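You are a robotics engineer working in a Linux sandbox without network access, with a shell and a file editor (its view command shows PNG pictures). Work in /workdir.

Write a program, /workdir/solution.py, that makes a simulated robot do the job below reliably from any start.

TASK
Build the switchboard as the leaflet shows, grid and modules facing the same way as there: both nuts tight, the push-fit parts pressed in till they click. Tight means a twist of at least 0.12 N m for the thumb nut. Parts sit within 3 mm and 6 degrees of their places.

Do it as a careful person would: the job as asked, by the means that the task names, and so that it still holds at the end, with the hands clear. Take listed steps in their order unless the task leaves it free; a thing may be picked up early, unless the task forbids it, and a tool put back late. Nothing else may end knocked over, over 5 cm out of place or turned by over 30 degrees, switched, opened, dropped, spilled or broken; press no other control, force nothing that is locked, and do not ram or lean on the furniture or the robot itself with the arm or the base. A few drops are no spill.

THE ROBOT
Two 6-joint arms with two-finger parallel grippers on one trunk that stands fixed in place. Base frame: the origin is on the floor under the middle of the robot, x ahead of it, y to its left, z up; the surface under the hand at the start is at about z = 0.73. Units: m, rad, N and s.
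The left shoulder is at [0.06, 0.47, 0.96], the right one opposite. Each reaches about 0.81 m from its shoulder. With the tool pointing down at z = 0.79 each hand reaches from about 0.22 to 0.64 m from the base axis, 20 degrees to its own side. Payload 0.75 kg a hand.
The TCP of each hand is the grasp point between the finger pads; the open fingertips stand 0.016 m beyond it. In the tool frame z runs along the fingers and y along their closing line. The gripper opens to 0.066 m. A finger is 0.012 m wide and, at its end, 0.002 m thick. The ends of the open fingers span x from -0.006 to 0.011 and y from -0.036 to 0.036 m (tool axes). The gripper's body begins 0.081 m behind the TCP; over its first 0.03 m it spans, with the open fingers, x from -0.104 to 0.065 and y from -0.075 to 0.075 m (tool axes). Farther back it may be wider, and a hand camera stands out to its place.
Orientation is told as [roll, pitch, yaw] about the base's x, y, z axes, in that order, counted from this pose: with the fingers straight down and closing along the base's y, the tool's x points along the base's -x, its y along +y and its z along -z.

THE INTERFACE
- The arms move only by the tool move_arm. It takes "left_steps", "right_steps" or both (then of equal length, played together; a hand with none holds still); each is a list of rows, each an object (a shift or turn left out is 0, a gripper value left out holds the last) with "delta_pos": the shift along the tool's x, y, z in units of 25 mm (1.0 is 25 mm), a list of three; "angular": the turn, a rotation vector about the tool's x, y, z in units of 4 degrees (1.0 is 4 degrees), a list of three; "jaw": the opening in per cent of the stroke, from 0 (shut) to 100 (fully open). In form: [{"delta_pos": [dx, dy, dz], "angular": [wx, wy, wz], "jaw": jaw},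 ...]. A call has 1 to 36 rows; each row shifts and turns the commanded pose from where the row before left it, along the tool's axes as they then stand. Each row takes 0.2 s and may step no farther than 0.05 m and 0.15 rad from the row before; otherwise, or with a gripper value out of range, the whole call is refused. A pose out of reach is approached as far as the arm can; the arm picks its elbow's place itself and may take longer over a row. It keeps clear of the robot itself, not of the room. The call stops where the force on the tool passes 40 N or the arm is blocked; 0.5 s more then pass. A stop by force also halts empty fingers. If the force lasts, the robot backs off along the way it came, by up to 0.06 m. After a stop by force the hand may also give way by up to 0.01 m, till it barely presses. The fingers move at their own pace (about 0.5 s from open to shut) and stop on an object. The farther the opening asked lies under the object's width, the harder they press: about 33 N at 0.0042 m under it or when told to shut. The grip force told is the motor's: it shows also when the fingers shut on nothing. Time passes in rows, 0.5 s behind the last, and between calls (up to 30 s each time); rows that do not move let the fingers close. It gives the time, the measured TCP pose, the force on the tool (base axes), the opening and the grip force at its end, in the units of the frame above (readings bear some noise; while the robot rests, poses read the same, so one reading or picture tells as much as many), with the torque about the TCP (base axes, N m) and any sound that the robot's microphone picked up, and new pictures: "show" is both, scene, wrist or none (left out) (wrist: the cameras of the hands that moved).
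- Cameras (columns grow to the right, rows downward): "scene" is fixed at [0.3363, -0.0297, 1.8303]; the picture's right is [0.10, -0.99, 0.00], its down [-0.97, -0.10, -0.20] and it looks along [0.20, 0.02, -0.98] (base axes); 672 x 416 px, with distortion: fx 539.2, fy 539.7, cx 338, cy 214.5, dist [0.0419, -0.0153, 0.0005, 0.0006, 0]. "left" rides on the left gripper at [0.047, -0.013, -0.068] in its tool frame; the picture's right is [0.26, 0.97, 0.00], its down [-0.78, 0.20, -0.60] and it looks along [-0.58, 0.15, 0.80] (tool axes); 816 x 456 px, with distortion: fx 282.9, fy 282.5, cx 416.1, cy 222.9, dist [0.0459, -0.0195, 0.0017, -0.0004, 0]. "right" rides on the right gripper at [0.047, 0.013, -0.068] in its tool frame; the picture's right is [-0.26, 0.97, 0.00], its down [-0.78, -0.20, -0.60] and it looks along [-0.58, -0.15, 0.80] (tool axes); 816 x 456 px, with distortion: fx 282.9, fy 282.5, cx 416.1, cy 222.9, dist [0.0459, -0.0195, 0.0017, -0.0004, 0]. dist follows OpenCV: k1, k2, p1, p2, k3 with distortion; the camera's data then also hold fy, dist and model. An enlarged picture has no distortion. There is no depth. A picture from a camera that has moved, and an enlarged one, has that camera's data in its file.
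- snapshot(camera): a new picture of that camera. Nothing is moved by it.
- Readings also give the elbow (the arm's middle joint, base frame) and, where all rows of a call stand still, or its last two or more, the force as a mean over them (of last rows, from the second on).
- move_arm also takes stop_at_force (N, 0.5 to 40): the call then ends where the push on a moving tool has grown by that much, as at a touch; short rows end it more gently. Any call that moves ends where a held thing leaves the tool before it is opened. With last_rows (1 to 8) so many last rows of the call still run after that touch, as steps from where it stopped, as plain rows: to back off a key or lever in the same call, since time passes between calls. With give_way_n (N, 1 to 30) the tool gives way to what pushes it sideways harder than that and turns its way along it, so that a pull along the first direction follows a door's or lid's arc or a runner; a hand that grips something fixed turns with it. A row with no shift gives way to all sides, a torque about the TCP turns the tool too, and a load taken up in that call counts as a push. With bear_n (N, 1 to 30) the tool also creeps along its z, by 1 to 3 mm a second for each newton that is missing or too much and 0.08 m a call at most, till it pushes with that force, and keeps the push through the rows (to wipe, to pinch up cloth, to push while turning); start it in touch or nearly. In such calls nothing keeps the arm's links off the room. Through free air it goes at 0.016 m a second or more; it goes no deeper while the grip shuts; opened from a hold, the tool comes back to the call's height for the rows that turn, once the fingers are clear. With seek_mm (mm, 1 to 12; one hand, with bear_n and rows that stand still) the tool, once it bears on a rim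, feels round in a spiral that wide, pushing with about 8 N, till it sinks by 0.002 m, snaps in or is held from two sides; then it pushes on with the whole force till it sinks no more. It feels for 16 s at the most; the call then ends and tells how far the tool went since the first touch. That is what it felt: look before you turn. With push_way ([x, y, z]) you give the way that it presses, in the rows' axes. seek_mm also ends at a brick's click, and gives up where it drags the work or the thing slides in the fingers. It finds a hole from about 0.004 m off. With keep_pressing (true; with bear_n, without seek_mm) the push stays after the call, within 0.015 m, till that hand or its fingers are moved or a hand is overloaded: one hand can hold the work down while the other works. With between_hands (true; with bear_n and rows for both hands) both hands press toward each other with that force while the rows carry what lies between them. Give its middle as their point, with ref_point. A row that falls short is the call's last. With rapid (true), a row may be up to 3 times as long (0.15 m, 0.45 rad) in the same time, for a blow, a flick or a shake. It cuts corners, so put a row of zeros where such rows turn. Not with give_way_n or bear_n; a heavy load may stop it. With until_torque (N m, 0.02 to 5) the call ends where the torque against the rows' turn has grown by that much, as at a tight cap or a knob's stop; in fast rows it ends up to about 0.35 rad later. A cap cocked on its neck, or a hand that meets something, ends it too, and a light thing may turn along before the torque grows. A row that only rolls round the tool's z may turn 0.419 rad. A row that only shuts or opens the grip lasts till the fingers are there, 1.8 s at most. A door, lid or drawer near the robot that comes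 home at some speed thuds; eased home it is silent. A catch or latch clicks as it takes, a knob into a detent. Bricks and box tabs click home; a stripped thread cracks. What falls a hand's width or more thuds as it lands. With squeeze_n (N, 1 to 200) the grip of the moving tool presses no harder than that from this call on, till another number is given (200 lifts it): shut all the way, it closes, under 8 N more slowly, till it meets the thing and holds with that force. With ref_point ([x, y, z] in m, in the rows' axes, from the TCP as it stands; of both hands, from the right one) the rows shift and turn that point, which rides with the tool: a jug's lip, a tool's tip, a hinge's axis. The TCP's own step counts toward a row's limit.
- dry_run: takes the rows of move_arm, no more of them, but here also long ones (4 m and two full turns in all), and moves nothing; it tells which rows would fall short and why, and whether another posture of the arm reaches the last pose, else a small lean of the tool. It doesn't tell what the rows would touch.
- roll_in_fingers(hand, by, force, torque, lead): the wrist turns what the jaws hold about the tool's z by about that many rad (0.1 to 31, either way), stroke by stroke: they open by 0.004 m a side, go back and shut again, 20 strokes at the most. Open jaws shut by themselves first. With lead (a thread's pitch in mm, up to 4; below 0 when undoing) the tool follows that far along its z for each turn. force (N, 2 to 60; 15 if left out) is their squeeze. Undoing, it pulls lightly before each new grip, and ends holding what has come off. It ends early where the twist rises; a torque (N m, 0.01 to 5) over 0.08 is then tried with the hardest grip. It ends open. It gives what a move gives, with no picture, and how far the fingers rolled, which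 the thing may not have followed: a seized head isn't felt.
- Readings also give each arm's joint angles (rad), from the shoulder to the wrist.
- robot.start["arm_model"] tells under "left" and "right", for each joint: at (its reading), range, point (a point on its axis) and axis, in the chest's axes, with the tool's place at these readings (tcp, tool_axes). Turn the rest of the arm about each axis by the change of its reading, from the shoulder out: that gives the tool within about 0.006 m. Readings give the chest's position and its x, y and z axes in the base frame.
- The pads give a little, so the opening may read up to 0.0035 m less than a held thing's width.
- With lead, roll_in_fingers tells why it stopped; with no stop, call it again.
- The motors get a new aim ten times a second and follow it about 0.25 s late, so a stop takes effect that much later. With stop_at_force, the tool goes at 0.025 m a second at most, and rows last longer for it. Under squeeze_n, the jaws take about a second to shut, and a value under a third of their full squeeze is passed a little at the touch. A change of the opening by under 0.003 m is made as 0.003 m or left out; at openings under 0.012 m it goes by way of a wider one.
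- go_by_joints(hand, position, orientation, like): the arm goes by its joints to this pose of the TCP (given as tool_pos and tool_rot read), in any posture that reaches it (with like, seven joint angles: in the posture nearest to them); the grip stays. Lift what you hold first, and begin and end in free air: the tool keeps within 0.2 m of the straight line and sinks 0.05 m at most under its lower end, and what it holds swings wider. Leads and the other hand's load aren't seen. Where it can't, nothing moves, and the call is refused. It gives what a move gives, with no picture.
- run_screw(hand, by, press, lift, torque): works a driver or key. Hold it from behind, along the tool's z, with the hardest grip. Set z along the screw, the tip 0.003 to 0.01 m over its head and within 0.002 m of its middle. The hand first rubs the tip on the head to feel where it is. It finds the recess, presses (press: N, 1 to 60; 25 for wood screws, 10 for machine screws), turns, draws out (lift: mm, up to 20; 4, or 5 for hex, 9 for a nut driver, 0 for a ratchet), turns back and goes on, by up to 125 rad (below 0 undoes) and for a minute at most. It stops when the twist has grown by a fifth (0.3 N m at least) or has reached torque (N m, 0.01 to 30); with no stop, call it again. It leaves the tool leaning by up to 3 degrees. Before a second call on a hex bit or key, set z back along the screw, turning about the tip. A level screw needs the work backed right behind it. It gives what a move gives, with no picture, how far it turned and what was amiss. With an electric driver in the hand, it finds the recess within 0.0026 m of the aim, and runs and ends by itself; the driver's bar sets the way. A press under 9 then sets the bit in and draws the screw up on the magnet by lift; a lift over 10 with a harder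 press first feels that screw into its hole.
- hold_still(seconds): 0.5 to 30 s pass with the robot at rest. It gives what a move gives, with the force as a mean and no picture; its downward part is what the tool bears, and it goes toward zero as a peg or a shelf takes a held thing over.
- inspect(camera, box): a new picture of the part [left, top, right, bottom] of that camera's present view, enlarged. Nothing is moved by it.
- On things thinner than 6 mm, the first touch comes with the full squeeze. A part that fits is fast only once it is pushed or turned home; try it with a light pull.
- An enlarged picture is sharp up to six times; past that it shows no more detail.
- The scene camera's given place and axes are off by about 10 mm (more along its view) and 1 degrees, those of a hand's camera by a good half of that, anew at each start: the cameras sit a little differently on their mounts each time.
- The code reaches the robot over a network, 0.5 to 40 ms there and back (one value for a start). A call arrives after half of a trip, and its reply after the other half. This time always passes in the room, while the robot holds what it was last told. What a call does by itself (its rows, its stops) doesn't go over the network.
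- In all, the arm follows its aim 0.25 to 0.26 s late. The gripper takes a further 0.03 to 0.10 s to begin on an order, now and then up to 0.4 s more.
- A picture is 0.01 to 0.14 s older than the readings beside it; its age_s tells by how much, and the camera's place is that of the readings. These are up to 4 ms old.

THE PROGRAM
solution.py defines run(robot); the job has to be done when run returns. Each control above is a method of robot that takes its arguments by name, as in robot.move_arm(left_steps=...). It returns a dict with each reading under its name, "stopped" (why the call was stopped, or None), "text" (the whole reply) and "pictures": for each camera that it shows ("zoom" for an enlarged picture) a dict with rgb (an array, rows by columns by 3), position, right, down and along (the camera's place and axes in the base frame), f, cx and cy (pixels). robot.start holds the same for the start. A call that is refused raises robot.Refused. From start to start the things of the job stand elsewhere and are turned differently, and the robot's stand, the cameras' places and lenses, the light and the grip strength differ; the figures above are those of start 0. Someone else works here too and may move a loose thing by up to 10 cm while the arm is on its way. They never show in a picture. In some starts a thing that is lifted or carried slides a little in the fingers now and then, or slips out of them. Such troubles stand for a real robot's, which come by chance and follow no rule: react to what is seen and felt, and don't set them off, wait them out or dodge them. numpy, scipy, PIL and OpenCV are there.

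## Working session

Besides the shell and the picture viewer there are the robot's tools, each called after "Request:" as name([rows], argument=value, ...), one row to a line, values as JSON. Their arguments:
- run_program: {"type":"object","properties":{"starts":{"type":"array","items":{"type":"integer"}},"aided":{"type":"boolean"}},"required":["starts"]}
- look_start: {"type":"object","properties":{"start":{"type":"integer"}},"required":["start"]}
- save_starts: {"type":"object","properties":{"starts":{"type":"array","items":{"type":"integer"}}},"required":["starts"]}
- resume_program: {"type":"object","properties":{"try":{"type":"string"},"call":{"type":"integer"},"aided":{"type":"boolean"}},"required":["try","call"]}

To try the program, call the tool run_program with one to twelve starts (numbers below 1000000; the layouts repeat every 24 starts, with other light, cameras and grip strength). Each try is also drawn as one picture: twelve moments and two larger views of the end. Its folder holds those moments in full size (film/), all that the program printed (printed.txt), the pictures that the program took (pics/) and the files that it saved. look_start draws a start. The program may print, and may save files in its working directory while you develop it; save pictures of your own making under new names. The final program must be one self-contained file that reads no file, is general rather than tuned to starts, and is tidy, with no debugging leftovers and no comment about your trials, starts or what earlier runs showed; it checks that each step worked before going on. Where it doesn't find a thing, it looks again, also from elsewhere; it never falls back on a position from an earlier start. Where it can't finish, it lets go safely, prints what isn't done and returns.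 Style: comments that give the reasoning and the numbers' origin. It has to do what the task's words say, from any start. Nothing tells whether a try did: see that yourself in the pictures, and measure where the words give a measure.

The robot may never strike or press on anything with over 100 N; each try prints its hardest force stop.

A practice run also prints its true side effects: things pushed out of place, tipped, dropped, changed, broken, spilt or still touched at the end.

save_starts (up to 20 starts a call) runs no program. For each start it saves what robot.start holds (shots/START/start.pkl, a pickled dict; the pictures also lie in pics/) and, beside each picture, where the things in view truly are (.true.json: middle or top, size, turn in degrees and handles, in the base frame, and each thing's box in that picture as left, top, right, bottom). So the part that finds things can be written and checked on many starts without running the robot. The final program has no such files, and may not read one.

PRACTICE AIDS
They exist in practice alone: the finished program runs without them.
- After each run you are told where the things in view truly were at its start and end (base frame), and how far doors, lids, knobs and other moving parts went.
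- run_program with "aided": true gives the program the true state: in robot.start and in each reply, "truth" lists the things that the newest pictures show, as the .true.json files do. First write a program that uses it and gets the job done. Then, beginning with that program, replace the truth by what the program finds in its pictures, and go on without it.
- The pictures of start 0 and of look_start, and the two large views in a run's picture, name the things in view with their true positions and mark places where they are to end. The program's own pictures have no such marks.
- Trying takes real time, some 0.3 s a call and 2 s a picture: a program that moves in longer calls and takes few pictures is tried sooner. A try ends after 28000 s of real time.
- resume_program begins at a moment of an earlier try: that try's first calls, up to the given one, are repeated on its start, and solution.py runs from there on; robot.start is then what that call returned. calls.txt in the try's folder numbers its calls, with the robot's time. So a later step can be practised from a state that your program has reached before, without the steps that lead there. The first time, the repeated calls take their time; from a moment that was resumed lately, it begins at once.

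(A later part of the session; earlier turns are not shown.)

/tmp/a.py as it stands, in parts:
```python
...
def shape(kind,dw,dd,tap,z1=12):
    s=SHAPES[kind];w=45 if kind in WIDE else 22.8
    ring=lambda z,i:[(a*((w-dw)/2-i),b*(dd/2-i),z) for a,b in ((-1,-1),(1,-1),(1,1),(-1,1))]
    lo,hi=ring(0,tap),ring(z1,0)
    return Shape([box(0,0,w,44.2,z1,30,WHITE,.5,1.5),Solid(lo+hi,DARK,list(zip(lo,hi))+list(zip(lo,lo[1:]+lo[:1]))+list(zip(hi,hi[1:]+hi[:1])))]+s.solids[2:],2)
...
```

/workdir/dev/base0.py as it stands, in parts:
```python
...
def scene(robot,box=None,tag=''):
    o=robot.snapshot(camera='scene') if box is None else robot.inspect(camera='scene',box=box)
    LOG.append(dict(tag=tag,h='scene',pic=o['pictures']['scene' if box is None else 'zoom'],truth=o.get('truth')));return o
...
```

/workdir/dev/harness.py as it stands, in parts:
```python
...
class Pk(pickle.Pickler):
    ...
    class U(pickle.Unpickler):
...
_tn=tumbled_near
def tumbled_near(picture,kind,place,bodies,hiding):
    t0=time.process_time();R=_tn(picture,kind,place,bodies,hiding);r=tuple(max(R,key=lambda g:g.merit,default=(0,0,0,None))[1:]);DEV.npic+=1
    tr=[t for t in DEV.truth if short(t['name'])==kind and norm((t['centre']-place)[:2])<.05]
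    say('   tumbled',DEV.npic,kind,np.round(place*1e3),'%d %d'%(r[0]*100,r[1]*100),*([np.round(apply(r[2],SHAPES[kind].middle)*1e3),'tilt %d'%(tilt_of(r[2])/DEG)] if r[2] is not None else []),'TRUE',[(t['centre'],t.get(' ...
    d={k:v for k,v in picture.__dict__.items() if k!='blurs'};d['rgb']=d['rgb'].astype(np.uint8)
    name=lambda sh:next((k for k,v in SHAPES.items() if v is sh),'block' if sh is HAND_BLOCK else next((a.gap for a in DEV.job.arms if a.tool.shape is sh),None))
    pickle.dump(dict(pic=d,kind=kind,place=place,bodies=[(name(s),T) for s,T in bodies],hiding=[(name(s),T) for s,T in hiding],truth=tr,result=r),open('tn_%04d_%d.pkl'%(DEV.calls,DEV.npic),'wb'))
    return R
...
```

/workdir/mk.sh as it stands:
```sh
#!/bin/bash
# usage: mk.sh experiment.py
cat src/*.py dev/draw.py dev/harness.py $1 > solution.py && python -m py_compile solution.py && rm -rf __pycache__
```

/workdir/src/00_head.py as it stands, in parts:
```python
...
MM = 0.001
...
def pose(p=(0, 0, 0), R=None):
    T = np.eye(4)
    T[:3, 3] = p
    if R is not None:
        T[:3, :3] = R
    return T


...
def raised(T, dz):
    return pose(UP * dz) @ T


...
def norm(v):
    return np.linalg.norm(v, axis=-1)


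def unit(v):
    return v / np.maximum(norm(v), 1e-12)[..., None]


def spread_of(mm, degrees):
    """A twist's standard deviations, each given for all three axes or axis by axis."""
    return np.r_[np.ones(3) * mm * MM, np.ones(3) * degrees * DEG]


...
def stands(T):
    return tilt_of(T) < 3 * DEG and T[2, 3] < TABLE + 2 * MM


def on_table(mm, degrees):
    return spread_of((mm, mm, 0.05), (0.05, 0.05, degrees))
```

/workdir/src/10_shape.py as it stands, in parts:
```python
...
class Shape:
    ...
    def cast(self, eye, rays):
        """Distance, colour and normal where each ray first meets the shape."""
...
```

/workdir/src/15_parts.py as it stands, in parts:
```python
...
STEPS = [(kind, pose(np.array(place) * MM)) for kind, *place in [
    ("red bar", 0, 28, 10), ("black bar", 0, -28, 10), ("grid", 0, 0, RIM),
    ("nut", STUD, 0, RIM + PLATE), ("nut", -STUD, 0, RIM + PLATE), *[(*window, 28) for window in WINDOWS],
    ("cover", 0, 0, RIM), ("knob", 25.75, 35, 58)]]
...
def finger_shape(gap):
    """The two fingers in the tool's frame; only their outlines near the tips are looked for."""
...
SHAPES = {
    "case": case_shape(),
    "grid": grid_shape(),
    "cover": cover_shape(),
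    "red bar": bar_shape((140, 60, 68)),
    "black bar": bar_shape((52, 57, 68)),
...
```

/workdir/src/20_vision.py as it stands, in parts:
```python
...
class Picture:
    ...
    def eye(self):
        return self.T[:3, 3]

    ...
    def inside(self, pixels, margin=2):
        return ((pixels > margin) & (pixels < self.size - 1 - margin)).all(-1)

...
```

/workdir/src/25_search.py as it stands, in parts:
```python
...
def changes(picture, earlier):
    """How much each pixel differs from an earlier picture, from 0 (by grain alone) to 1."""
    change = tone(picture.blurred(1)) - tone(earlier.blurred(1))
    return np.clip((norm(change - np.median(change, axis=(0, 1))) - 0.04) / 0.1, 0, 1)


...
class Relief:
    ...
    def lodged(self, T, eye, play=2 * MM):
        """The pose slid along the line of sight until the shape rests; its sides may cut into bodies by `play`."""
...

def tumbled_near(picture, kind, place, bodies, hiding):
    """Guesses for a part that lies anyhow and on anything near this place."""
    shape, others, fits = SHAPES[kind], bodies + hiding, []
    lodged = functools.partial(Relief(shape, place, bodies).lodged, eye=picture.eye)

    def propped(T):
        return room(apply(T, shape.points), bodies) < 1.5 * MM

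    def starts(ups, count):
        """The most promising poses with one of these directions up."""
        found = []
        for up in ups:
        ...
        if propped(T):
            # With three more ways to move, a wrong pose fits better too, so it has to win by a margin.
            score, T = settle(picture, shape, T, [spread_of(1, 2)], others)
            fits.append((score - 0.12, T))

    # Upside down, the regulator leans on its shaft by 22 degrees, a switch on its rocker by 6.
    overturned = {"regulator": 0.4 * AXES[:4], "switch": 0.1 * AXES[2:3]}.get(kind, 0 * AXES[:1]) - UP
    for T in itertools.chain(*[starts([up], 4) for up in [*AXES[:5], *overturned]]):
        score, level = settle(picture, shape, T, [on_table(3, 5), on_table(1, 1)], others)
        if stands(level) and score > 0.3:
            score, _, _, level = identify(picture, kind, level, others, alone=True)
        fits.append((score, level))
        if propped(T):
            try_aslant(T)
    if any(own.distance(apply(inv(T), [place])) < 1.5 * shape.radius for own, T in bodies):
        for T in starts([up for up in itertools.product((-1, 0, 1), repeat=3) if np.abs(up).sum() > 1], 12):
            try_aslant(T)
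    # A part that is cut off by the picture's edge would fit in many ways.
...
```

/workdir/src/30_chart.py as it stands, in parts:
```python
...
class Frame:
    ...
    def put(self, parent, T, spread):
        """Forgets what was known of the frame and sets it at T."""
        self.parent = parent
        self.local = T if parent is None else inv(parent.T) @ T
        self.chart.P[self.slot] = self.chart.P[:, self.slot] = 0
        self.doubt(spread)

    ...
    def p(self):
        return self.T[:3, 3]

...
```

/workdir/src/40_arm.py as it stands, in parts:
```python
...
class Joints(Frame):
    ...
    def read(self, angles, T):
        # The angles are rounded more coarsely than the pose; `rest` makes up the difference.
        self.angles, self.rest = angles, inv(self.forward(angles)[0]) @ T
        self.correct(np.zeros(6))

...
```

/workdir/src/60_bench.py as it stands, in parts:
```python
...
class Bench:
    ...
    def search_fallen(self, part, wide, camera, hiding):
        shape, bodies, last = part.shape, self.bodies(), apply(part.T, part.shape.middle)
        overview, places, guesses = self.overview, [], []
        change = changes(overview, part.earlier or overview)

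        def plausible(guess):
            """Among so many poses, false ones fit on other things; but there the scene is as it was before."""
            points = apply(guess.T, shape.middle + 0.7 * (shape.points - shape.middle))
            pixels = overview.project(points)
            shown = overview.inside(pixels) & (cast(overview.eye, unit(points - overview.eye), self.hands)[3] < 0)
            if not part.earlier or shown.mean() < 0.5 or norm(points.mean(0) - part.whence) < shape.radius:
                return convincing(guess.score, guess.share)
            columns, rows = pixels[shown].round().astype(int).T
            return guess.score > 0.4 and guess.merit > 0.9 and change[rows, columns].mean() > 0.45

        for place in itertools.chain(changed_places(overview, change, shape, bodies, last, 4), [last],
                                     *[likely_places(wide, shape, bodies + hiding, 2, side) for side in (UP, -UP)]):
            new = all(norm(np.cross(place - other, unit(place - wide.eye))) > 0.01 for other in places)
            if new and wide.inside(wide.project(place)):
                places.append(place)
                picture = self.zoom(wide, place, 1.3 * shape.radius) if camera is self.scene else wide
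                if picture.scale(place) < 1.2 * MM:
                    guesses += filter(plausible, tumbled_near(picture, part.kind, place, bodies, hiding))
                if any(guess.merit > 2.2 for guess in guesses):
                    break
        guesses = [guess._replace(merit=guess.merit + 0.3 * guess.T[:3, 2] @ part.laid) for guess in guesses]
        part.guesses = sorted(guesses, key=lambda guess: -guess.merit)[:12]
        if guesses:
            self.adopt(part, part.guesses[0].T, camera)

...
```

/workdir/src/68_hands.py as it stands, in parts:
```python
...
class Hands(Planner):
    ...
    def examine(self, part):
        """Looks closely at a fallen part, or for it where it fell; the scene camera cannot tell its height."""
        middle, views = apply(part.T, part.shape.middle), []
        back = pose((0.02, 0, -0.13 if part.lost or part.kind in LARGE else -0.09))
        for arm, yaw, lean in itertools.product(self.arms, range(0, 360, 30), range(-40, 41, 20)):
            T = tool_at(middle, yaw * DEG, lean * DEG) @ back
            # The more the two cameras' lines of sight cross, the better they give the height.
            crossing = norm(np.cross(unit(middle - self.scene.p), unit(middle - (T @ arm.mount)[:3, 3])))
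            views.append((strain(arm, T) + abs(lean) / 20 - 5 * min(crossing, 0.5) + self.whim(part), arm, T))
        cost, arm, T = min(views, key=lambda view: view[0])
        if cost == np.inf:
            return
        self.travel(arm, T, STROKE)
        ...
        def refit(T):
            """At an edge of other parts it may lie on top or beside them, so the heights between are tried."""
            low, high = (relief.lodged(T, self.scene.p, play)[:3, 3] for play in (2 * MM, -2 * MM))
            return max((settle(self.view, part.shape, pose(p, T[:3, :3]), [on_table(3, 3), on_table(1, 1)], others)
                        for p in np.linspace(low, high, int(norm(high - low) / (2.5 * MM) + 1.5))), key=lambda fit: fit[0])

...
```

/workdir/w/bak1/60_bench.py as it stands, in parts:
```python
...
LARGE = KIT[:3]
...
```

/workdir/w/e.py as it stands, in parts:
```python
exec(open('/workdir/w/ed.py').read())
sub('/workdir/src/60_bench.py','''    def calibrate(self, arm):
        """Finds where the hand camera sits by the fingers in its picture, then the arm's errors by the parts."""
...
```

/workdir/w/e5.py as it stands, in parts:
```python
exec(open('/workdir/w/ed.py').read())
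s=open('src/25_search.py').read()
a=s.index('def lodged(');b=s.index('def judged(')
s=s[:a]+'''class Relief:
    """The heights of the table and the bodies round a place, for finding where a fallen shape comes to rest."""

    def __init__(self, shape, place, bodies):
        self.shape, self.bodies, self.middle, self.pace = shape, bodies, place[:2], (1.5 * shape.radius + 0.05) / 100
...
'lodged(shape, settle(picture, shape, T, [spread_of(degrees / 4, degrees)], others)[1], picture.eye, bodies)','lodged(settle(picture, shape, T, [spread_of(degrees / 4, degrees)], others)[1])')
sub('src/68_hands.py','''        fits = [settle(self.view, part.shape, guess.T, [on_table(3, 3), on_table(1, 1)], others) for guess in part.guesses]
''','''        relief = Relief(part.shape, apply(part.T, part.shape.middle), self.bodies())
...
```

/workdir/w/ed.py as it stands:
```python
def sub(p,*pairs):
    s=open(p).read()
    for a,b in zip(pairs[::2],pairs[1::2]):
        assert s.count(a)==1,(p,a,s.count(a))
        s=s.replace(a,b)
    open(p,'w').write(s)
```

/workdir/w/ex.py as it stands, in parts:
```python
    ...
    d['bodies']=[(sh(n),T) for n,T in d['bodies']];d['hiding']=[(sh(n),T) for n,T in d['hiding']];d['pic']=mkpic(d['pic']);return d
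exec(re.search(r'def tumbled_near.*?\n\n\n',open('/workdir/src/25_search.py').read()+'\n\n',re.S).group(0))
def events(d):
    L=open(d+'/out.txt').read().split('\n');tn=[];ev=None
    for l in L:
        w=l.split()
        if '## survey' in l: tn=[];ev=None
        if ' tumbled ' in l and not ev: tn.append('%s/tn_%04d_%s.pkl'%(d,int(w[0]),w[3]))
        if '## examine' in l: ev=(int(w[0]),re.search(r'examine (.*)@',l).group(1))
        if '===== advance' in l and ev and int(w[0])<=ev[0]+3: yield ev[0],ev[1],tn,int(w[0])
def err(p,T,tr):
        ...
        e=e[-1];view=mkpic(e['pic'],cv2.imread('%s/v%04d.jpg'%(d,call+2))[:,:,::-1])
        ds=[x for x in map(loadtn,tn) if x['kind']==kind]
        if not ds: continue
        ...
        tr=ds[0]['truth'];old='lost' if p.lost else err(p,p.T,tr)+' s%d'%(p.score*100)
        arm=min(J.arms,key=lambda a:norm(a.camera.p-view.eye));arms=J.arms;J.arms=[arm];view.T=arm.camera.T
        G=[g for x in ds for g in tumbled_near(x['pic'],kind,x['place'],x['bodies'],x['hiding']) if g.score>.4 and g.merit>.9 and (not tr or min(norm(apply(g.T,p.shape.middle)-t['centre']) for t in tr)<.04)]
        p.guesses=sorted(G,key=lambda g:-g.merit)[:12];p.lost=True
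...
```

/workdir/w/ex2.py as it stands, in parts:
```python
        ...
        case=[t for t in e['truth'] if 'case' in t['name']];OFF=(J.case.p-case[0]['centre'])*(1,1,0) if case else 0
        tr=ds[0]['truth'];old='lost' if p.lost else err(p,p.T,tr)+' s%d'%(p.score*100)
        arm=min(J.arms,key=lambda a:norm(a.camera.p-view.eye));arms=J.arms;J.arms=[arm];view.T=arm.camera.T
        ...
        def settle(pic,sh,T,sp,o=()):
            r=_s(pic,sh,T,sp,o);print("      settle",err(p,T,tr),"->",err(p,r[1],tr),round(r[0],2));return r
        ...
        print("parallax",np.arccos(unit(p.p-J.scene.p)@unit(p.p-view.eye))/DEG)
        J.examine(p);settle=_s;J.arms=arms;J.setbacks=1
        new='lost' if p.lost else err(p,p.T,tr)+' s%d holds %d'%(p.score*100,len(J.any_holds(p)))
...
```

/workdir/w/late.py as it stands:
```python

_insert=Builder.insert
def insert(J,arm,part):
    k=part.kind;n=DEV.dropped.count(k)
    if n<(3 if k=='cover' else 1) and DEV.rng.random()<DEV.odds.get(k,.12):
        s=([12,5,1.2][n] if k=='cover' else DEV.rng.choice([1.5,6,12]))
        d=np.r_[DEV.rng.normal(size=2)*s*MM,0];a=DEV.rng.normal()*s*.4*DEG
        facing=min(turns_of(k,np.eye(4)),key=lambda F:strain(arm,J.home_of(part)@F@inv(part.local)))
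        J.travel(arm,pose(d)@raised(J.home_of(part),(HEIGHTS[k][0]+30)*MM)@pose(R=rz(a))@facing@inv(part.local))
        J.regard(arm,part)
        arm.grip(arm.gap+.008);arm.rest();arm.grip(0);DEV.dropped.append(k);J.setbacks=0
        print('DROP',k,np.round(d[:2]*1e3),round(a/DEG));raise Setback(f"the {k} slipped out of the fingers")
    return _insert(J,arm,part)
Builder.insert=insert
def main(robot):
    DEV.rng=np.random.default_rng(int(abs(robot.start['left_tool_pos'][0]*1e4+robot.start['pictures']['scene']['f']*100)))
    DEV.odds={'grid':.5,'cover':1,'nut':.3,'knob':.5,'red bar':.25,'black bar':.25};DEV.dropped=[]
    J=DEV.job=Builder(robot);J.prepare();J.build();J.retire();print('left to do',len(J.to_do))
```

View /workdir/w/a.png

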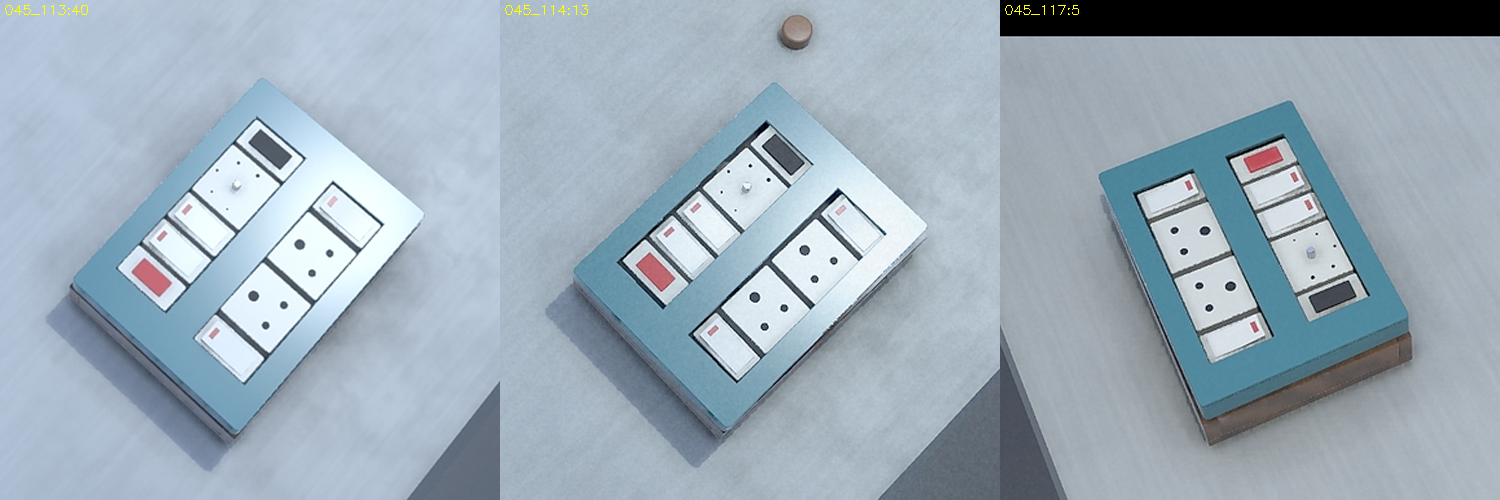

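```bash
cd /workdir && export OMP_NUM_THREADS=1 && python - <<'E'
exec(open('/workdir/w/ed.py').read())
sub('src/60_bench.py','''            shown = overview.inside(pixels) & (cast(overview.eye, unit(points - overview.eye), self.hands)[3] < 0)
            if not part.earlier or shown.mean() < 0.5 or norm(points.mean(0) - part.whence) < shape.radius:
''','''            met = cast(overview.eye, unit(points - overview.eye), [(shape, guess.T), *self.hands])[3]
            shown = overview.inside(pixels) & (met == 0)
            if not part.earlier or 2 * shown.sum() <= (met >= 0).sum() or norm(points.mean(0) - part.whence) < shape.radius:
''')
sub('src/25_search.py','''        score, level = settle(picture, shape, T, [on_table(3, 5), on_table(1, 1)], others)
        if stands(level)''','''        # Once it is lined up, it may sink in between the things that it lay on.
        level = lodged(settle(picture, shape, T, [on_table(3, 5)], others)[1])
        score, level = settle(picture, shape, level, [on_table(1, 1)], others)
        if stands(level)''')
E
sed -i "s/if '===== advance' in l and ev and int(w\[0\])<=ev\[0\]+3: yield/if '===== advance' in l and ev and (int(w[0])<=ev[0]+3 or os.environ.get('ALL')): yield/" w/ex.py
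export ALL=1; (python w/ex.py 045_108:1614 045_112:1363 045_113:1377 045_114:1462 > /tmp/a.txt 2>&1 & python w/ex.py 045_115:1712 045_116:1300 045_117:1417 > /tmp/b.txt 2>&1; wait; cat /tmp/a.txt /tmp/b.txt | awk '/^    /{n++; if(n<=3)print; next}{n=0;print}')
```

```text
     ? [1.21 0.73 0.24]
     ? [1.21 0.73 0.24]
     ? [1.17 0.72 0.22]
045_108 1614 cover | old lost | scene ? | new lost 43s
     ? [1.95 0.63 0.66]
     ? [1.94 0.63 0.65]
     ? [1.87 0.63 0.62]
045_112 1363 cover | old lost | scene ? | new lost 38s
     ? [1.38 0.66 0.36]
     ? [1.38 0.66 0.36]
     ? [1.33 0.59 0.37]
045_113 1377 cover | old lost | scene ? | new lost 50s
     ? [1.44 0.71 0.36]
     ? [1.44 0.71 0.36]
     ? [1.33 0.58 0.38]
045_114 1462 cover | old lost | scene ? | new lost 45s
     [ 0  3 13] t0/1 [2.29 0.68 0.81]
     [ 0  3 13] t0/1 [2.29 0.68 0.81]
     [ 0  3 13] t0/1 [2.27 0.67 0.8 ]
045_115 1712 cover | old lost | scene [ 0  3 13] t0/1 | new lost 46s
     ? [1.34 0.73 0.31]
     ? [1.34 0.73 0.31]
     ? [1.24 0.63 0.31]
045_116 1300 cover | old lost | scene ? | new lost 38s
     [-1 -1  1] t0/0 [2.67 0.75 0.96]
     [-1 -1  1] t0/0 [2.66 0.74 0.96]
     [-1 -1  1] t0/0 [2.6  0.73 0.93]
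045_117 1417 cover | old [-25 -47  16] t18/0 s54 | scene [-1 -1  1] t0/0 | new lost 42s
```

```bash
cd /workdir && export OMP_NUM_THREADS=1 ALL=1 && sed -i "s/tr=ds\[0\]\['truth'\];/tr=sum([x['truth'] for x in ds],[]);/" w/ex.py && sed 's/^        J.examine(p);/        _s=settle\n        def settle(pic,sh,T,sp,o=()):\n            r=_s(pic,sh,T,sp,o);print("      settle",err(p,T,tr),"->",err(p,r[1],tr),round(r[0],2));return r\n        _a=J.adopt;J.search_fallen=lambda *a:None\n        J.adopt=lambda part,T,c:(print("  adopt",err(p,T,tr)),_a(part,T,c))\n        print("parallax",np.arccos(unit(p.p-J.scene.p)@unit(p.p-view.eye))\/DEG,c)\n        J.examine(p);settle=_s;/' w/ex.py > w/ex2.py && python w/ex2.py 045_117:1417 | head -40; python - <<'E'
import cv2,numpy as np
ims=[cv2.imread('/workdir/runs/045_start%d/v%04d.jpg'%a) for a in ((117,1419),(115,1714),(114,1464),(113,1379))]
cv2.imwrite('/workdir/w/a.png',np.vstack([np.hstack(ims[:2]),np.hstack(ims[2:])]))
E
```

```text
     [-1 -1  1] t0/0 [2.67 0.75 0.96]
     [-1 -1  1] t0/0 [2.66 0.74 0.96]
     [-1 -1  1] t0/0 [2.6  0.73 0.93]
     [-1 -1  1] t0/0 [2.6  0.73 0.93]
     [-2 -2  2] t1/0 [2.57 0.65 0.96]
     [-2 -1  2] t1/0 [2.57 0.65 0.96]
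     [-2 -1  1] t0/0 [2.56 0.64 0.96]
     [-2 -1  1] t0/0 [2.56 0.64 0.96]
     [-2 -1  1] t1/0 [2.51 0.65 0.93]
     [-2 -1  1] t1/0 [2.51 0.65 0.93]
     [-2 -2  2] t1/0 [2.51 0.65 0.93]
     [-2 -2  2] t1/0 [2.51 0.65 0.93]
parallax 94.34952074213919 1434
      settle [-1 -1  1] t0/0 -> [-4  0  1] t0/0 0.02
      settle [-1 -1  1] t0/0 -> [-4  0  1] t0/0 0.03
      settle [-1 -1  1] t0/0 -> [-4  0  1] t0/0 0.03
      settle [-1 -1  1] t0/0 -> [-4  0  1] t0/0 0.03
      settle [-2 -2  2] t1/0 -> [-3  1  2] t1/0 0.03
      settle [-1  0  0] t1/0 -> [-4 -3  0] t0/0 0.03
      settle [-2 -2  2] t1/0 -> [-4  1  2] t1/0 0.03
      settle [-1  0  0] t1/0 -> [-4 -3  0] t1/0 0.03
      settle [-2 -2  2] t0/0 -> [-5  1  2] t0/0 0.03
      settle [-2  0  0] t0/0 -> [-4 -3  0] t0/0 0.03
      settle [-2 -2  2] t0/0 -> [-5  1  2] t0/0 0.03
      settle [-2  0  0] t0/0 -> [-4 -3  0] t0/0 0.03
      settle [-2 -2  2] t1/0 -> [-5  1  2] t1/0 0.03
      settle [-2  0  0] t1/0 -> [-4 -3  0] t1/0 0.03
      settle [-2 -2  2] t1/0 -> [-5  1  2] t1/0 0.03
      settle [-2  0  0] t1/0 -> [-4 -3  0] t1/0 0.03
      settle [-2 -2  2] t1/0 -> [-3  1  2] t1/0 0.03
      settle [-2  0  0] t1/0 -> [-4 -3  0] t1/0 0.03
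      settle [-2 -2  2] t1/0 -> [-3  1  2] t1/0 0.03
      settle [-2  0  0] t1/0 -> [-4 -3  0] t1/0 0.03
045_117 1417 cover | old [-25 -47  16] t18/0 s54 | scene [-1 -1  1] t0/0 | new lost 38s
```

View /workdir/w/a.png

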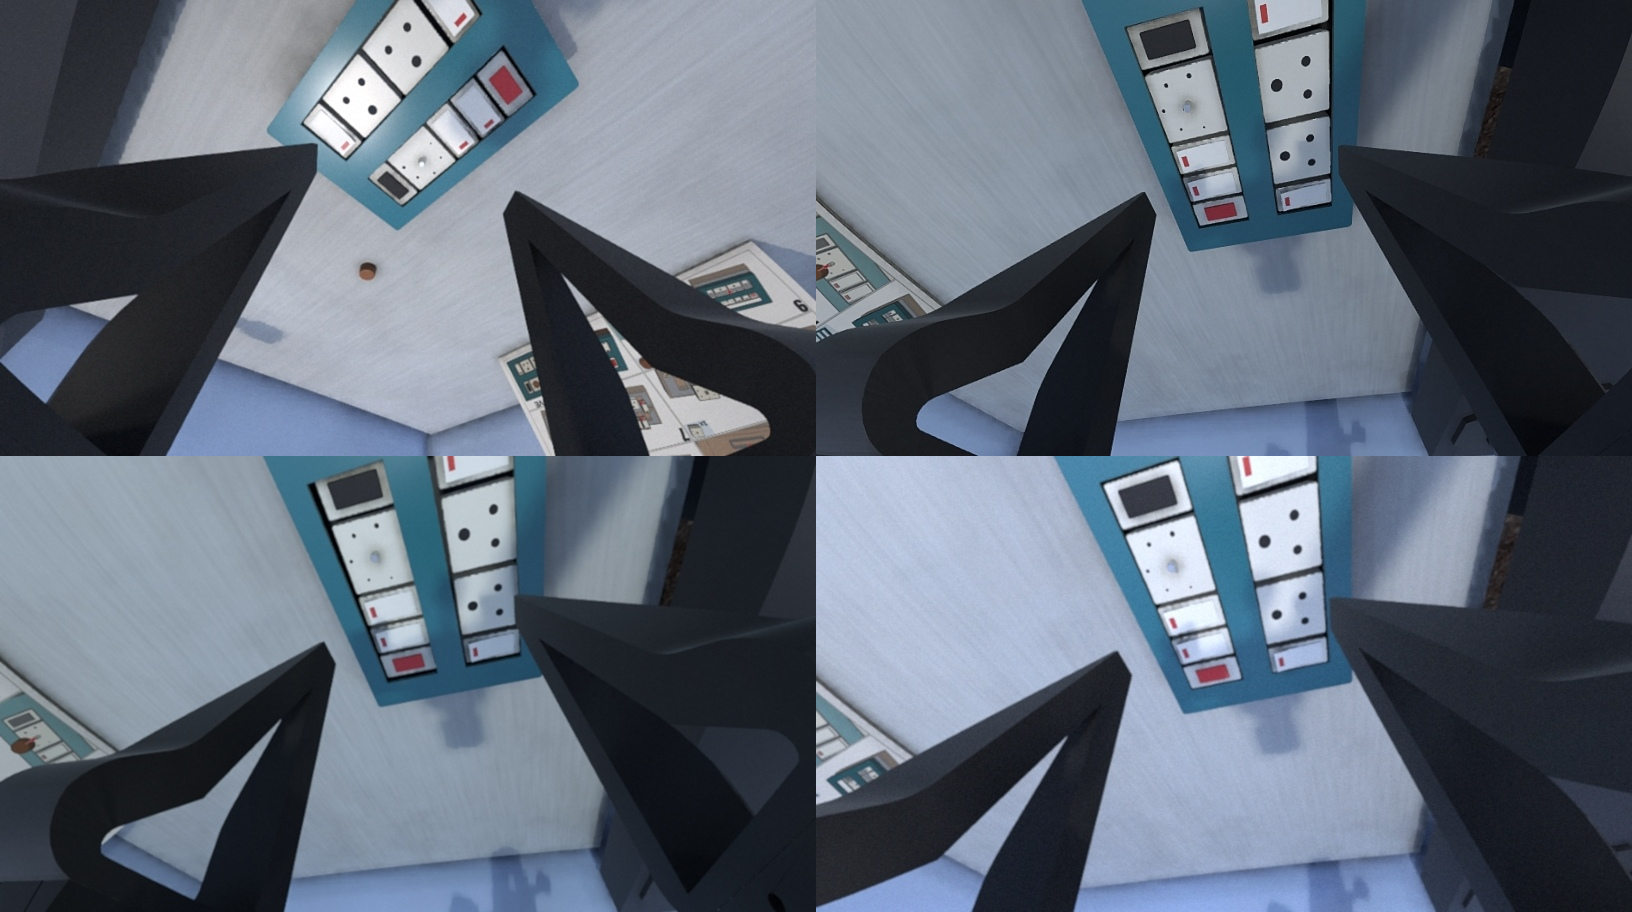

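```bash
cd /workdir && export OMP_NUM_THREADS=1 ALL=1 && python - <<'E'
exec(open('/workdir/w/ed.py').read())
sub('src/25_search.py','''def tumbled_near(picture, kind, place, bodies, hiding):
    """Guesses for a part that lies anyhow and on anything near this place."""
    shape, others, fits = SHAPES[kind], bodies + hiding, []
''','''def tumbled_near(picture, kind, place, bodies, hiding, seats):
    """Guesses for a part that lies anyhow and on anything near this place, or has dropped into one of its seats."""
    shape, others = SHAPES[kind], bodies + hiding
    fits = [settle(picture, shape, raised(T, 3 * MM), [spread_of(1.5, 1)] * 2, others)
            for T in seats if norm((place - T[:3, 3])[:2]) < shape.radius]
''')
sub('src/60_bench.py','''        change = changes(overview, part.earlier or overview)
''','''        change = changes(overview, part.earlier or overview)
        seats = [self.case.T @ seat for kind, seat in STEPS
                 if kind == part.kind and all(other.seat is not seat for other in self.parts)]
''','''place, bodies, hiding))''','''place, bodies, hiding, seats))''')
sub('src/68_hands.py','''        back = pose((0.02, 0, -0.13 if part.lost or part.kind in LARGE else -0.09))
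''','''        back = pose((0.06, 0, -0.15) if part.lost or part.kind in LARGE else (0.02, 0, -0.09))
''','''            low, high = (relief.lodged(T, self.scene.p, play)[:3, 3] for play in (2 * MM, -2 * MM))
''','''            rests = [T, *[relief.lodged(T, self.scene.p, play) for play in (2 * MM, -2 * MM)]]
            low, _, high = sorted((U[:3, 3] for U in rests), key=lambda p: p[2])
''')
sub('dev/harness.py','def tumbled_near(picture,kind,place,bodies,hiding):','def tumbled_near(picture,kind,place,bodies,hiding,seats):','R=_tn(picture,kind,place,bodies,hiding)','R=_tn(picture,kind,place,bodies,hiding,seats)')
sub('w/ex.py',"x['bodies'],x['hiding'])","x['bodies'],x['hiding'],[J.case.T@s for k,s in J.to_do if k==kind])",
"arms=J.arms;J.arms=[arm];view.T=arm.camera.T","arm=min(J.arms,key=lambda a:norm((e['tool']@a.camera.local)[:3,3]-view.eye));arms=J.arms;J.arms=[arm];arm.tool.put(arm.joints,e['tool'],np.zeros(6));arm.tool.shape=finger_shape(.066);view.T=arm.camera.T",
"ds=[x for x in map(loadtn,tn) if x['kind']==kind]","ds=[x for x in map(loadtn,tn) if x['kind']==kind and x['pic'].eye[2]>1.3];ds=[x for x in ds if x['truth']] or ds")
E
(python w/ex.py 045_108:1614 045_112:1363 045_113:1377 045_114:1462 044_112:427 > /tmp/a.txt 2>&1 & python w/ex.py 045_115:1712 045_116:1300 045_117:1417 044_108:1190 044_109:257:1348:558 044_110:615 > /tmp/b.txt 2>&1; wait; cat /tmp/a.txt /tmp/b.txt | awk '/^    /{n++; if(n<=2)print; next}{n=0;print}')
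```

```text
     [-1  0  3] t0/0 [1.17 0.72 0.22]
     [-1  0  3] t0/0 [1.17 0.72 0.22]
045_108 1614 cover | old lost | scene [-1  0  3] t0/0 | new [-1  0  0] t0/0 s72 holds 34 14s
     [ 1 -1  3] t2/0 [1.89 0.8  0.54]
     [ 0  0 10] t6/0 [1.71 0.63 0.54]
045_112 1363 cover | old lost | scene [ 1 -1  3] t2/0 | new [1 0 0] t1/0 s82 holds 0 13s
     [-2  1  6] t0/0 [1.25 0.73 0.26]
     [-2  1  3] t0/0 [1.21 0.71 0.25]
045_113 1377 cover | old lost | scene [-2  1  6] t0/0 | new [-1  0  1] t0/0 s76 holds 0 14s
     [0 0 4] t0/0 [1.29 0.73 0.28]
     [0 0 1] t0/0 [1.25 0.72 0.27]
045_114 1462 cover | old lost | scene [0 0 4] t0/0 | new [0 0 0] t0/0 s83 holds 27 15s
     [1 1 1] t0/0 [1.97 0.81 0.58]
     [ 1  2 13] t3/0 [1.79 0.64 0.58]
044_112 427 grid | old [0 1 1] t1/0 s73 | scene [1 1 1] t0/0 | new [0 1 1] t1/0 s72 holds 36 11s
     [ 0  3 13] t0/1 [2.27 0.67 0.8 ]
     [ 0  3 13] t0/1 [2.27 0.67 0.8 ]
045_115 1712 cover | old lost | scene [ 0  3 13] t0/1 | new [0 2 1] t1/1 s72 holds 18 25s
     [1 0 1] t1/1 [1.21 0.76 0.23]
     [1 0 2] t0/1 [1.18 0.72 0.23]
045_116 1300 cover | old lost | scene [1 0 1] t1/1 | new [0 0 1] t1/1 s85 holds 32 15s
     [-1  1 -3] t1/0 [2.68 0.77 0.95]
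     [-1 -1  1] t0/0 [2.67 0.75 0.96]
045_117 1417 cover | old [-25 -47  16] t18/0 s54 | scene [-1  1 -3] t1/0 | new [-2 -1  1] t0/0 s70 holds 39 24s
     [ 0 -1  0] t0/0 [2.46 0.91 0.77]
     [-1 -1 -1] t0/0 [2.34 0.8  0.77]
044_108 1190 regulator | old [-13 -10 -37] t89/0 s38 | scene [ 0 -1  0] t0/0 | new [ 0 -1  1] t1/0 s83 holds 67 14s
     [0 0 0] t0/0 [2.5  0.87 0.82]
     [0 0 0] t0/0 [2.5  0.87 0.82]
044_109 257 black bar | old [-1  1  0] t0/0 s76 | scene [0 0 0] t0/0 | new [-1  1  0] t0/0 s77 holds 11 6s
     [1 0 0] t0/0 [1.79 0.83 0.48]
     [1 4 3] t89/0 [1.18 0.6  0.29]
044_109 558 nut | old [ 1 -1  0] t0/0 s85 | scene [1 0 0] t0/0 | new [ 1 -1  0] t0/0 s83 holds 14 2s
     [ 1 -1  1] t0/0 [2.77 0.95 0.91]
     [ 1 -1  1] t0/0 [2.77 0.95 0.91]
044_109 1348 fuse | old [ 2 -1  1] t0/0 s81 | scene [ 1 -1  1] t0/0 | new [ 2 -1  1] t0/0 s81 holds 47 2s
     [-1  1  5] t28/36 [2.3  0.61 0.84]
     [-1  1  5] t28/36 [2.28 0.61 0.83]
044_110 615 nut | old [ 0  1 -3] t36/36 s86 | scene [-1  1  5] t28/36 | new [ 0  1 -3] t37/36 s85 holds 96 3s
```

```bash
cd /workdir && sed -i "s/if n<(3 if k=='cover' else 1)/if n<(2 if k=='cover' else 1)/; s/s=(\[12,5,1.2\]\[n\] if k=='cover'/s=(DEV.rng.choice([10,4,1.2,1.2]) if k=='cover'/" w/late.py && ./mk.sh w/late.py && rm -rf runs/045_*/pics runs/045_*/film
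```

```text
(no output)
```

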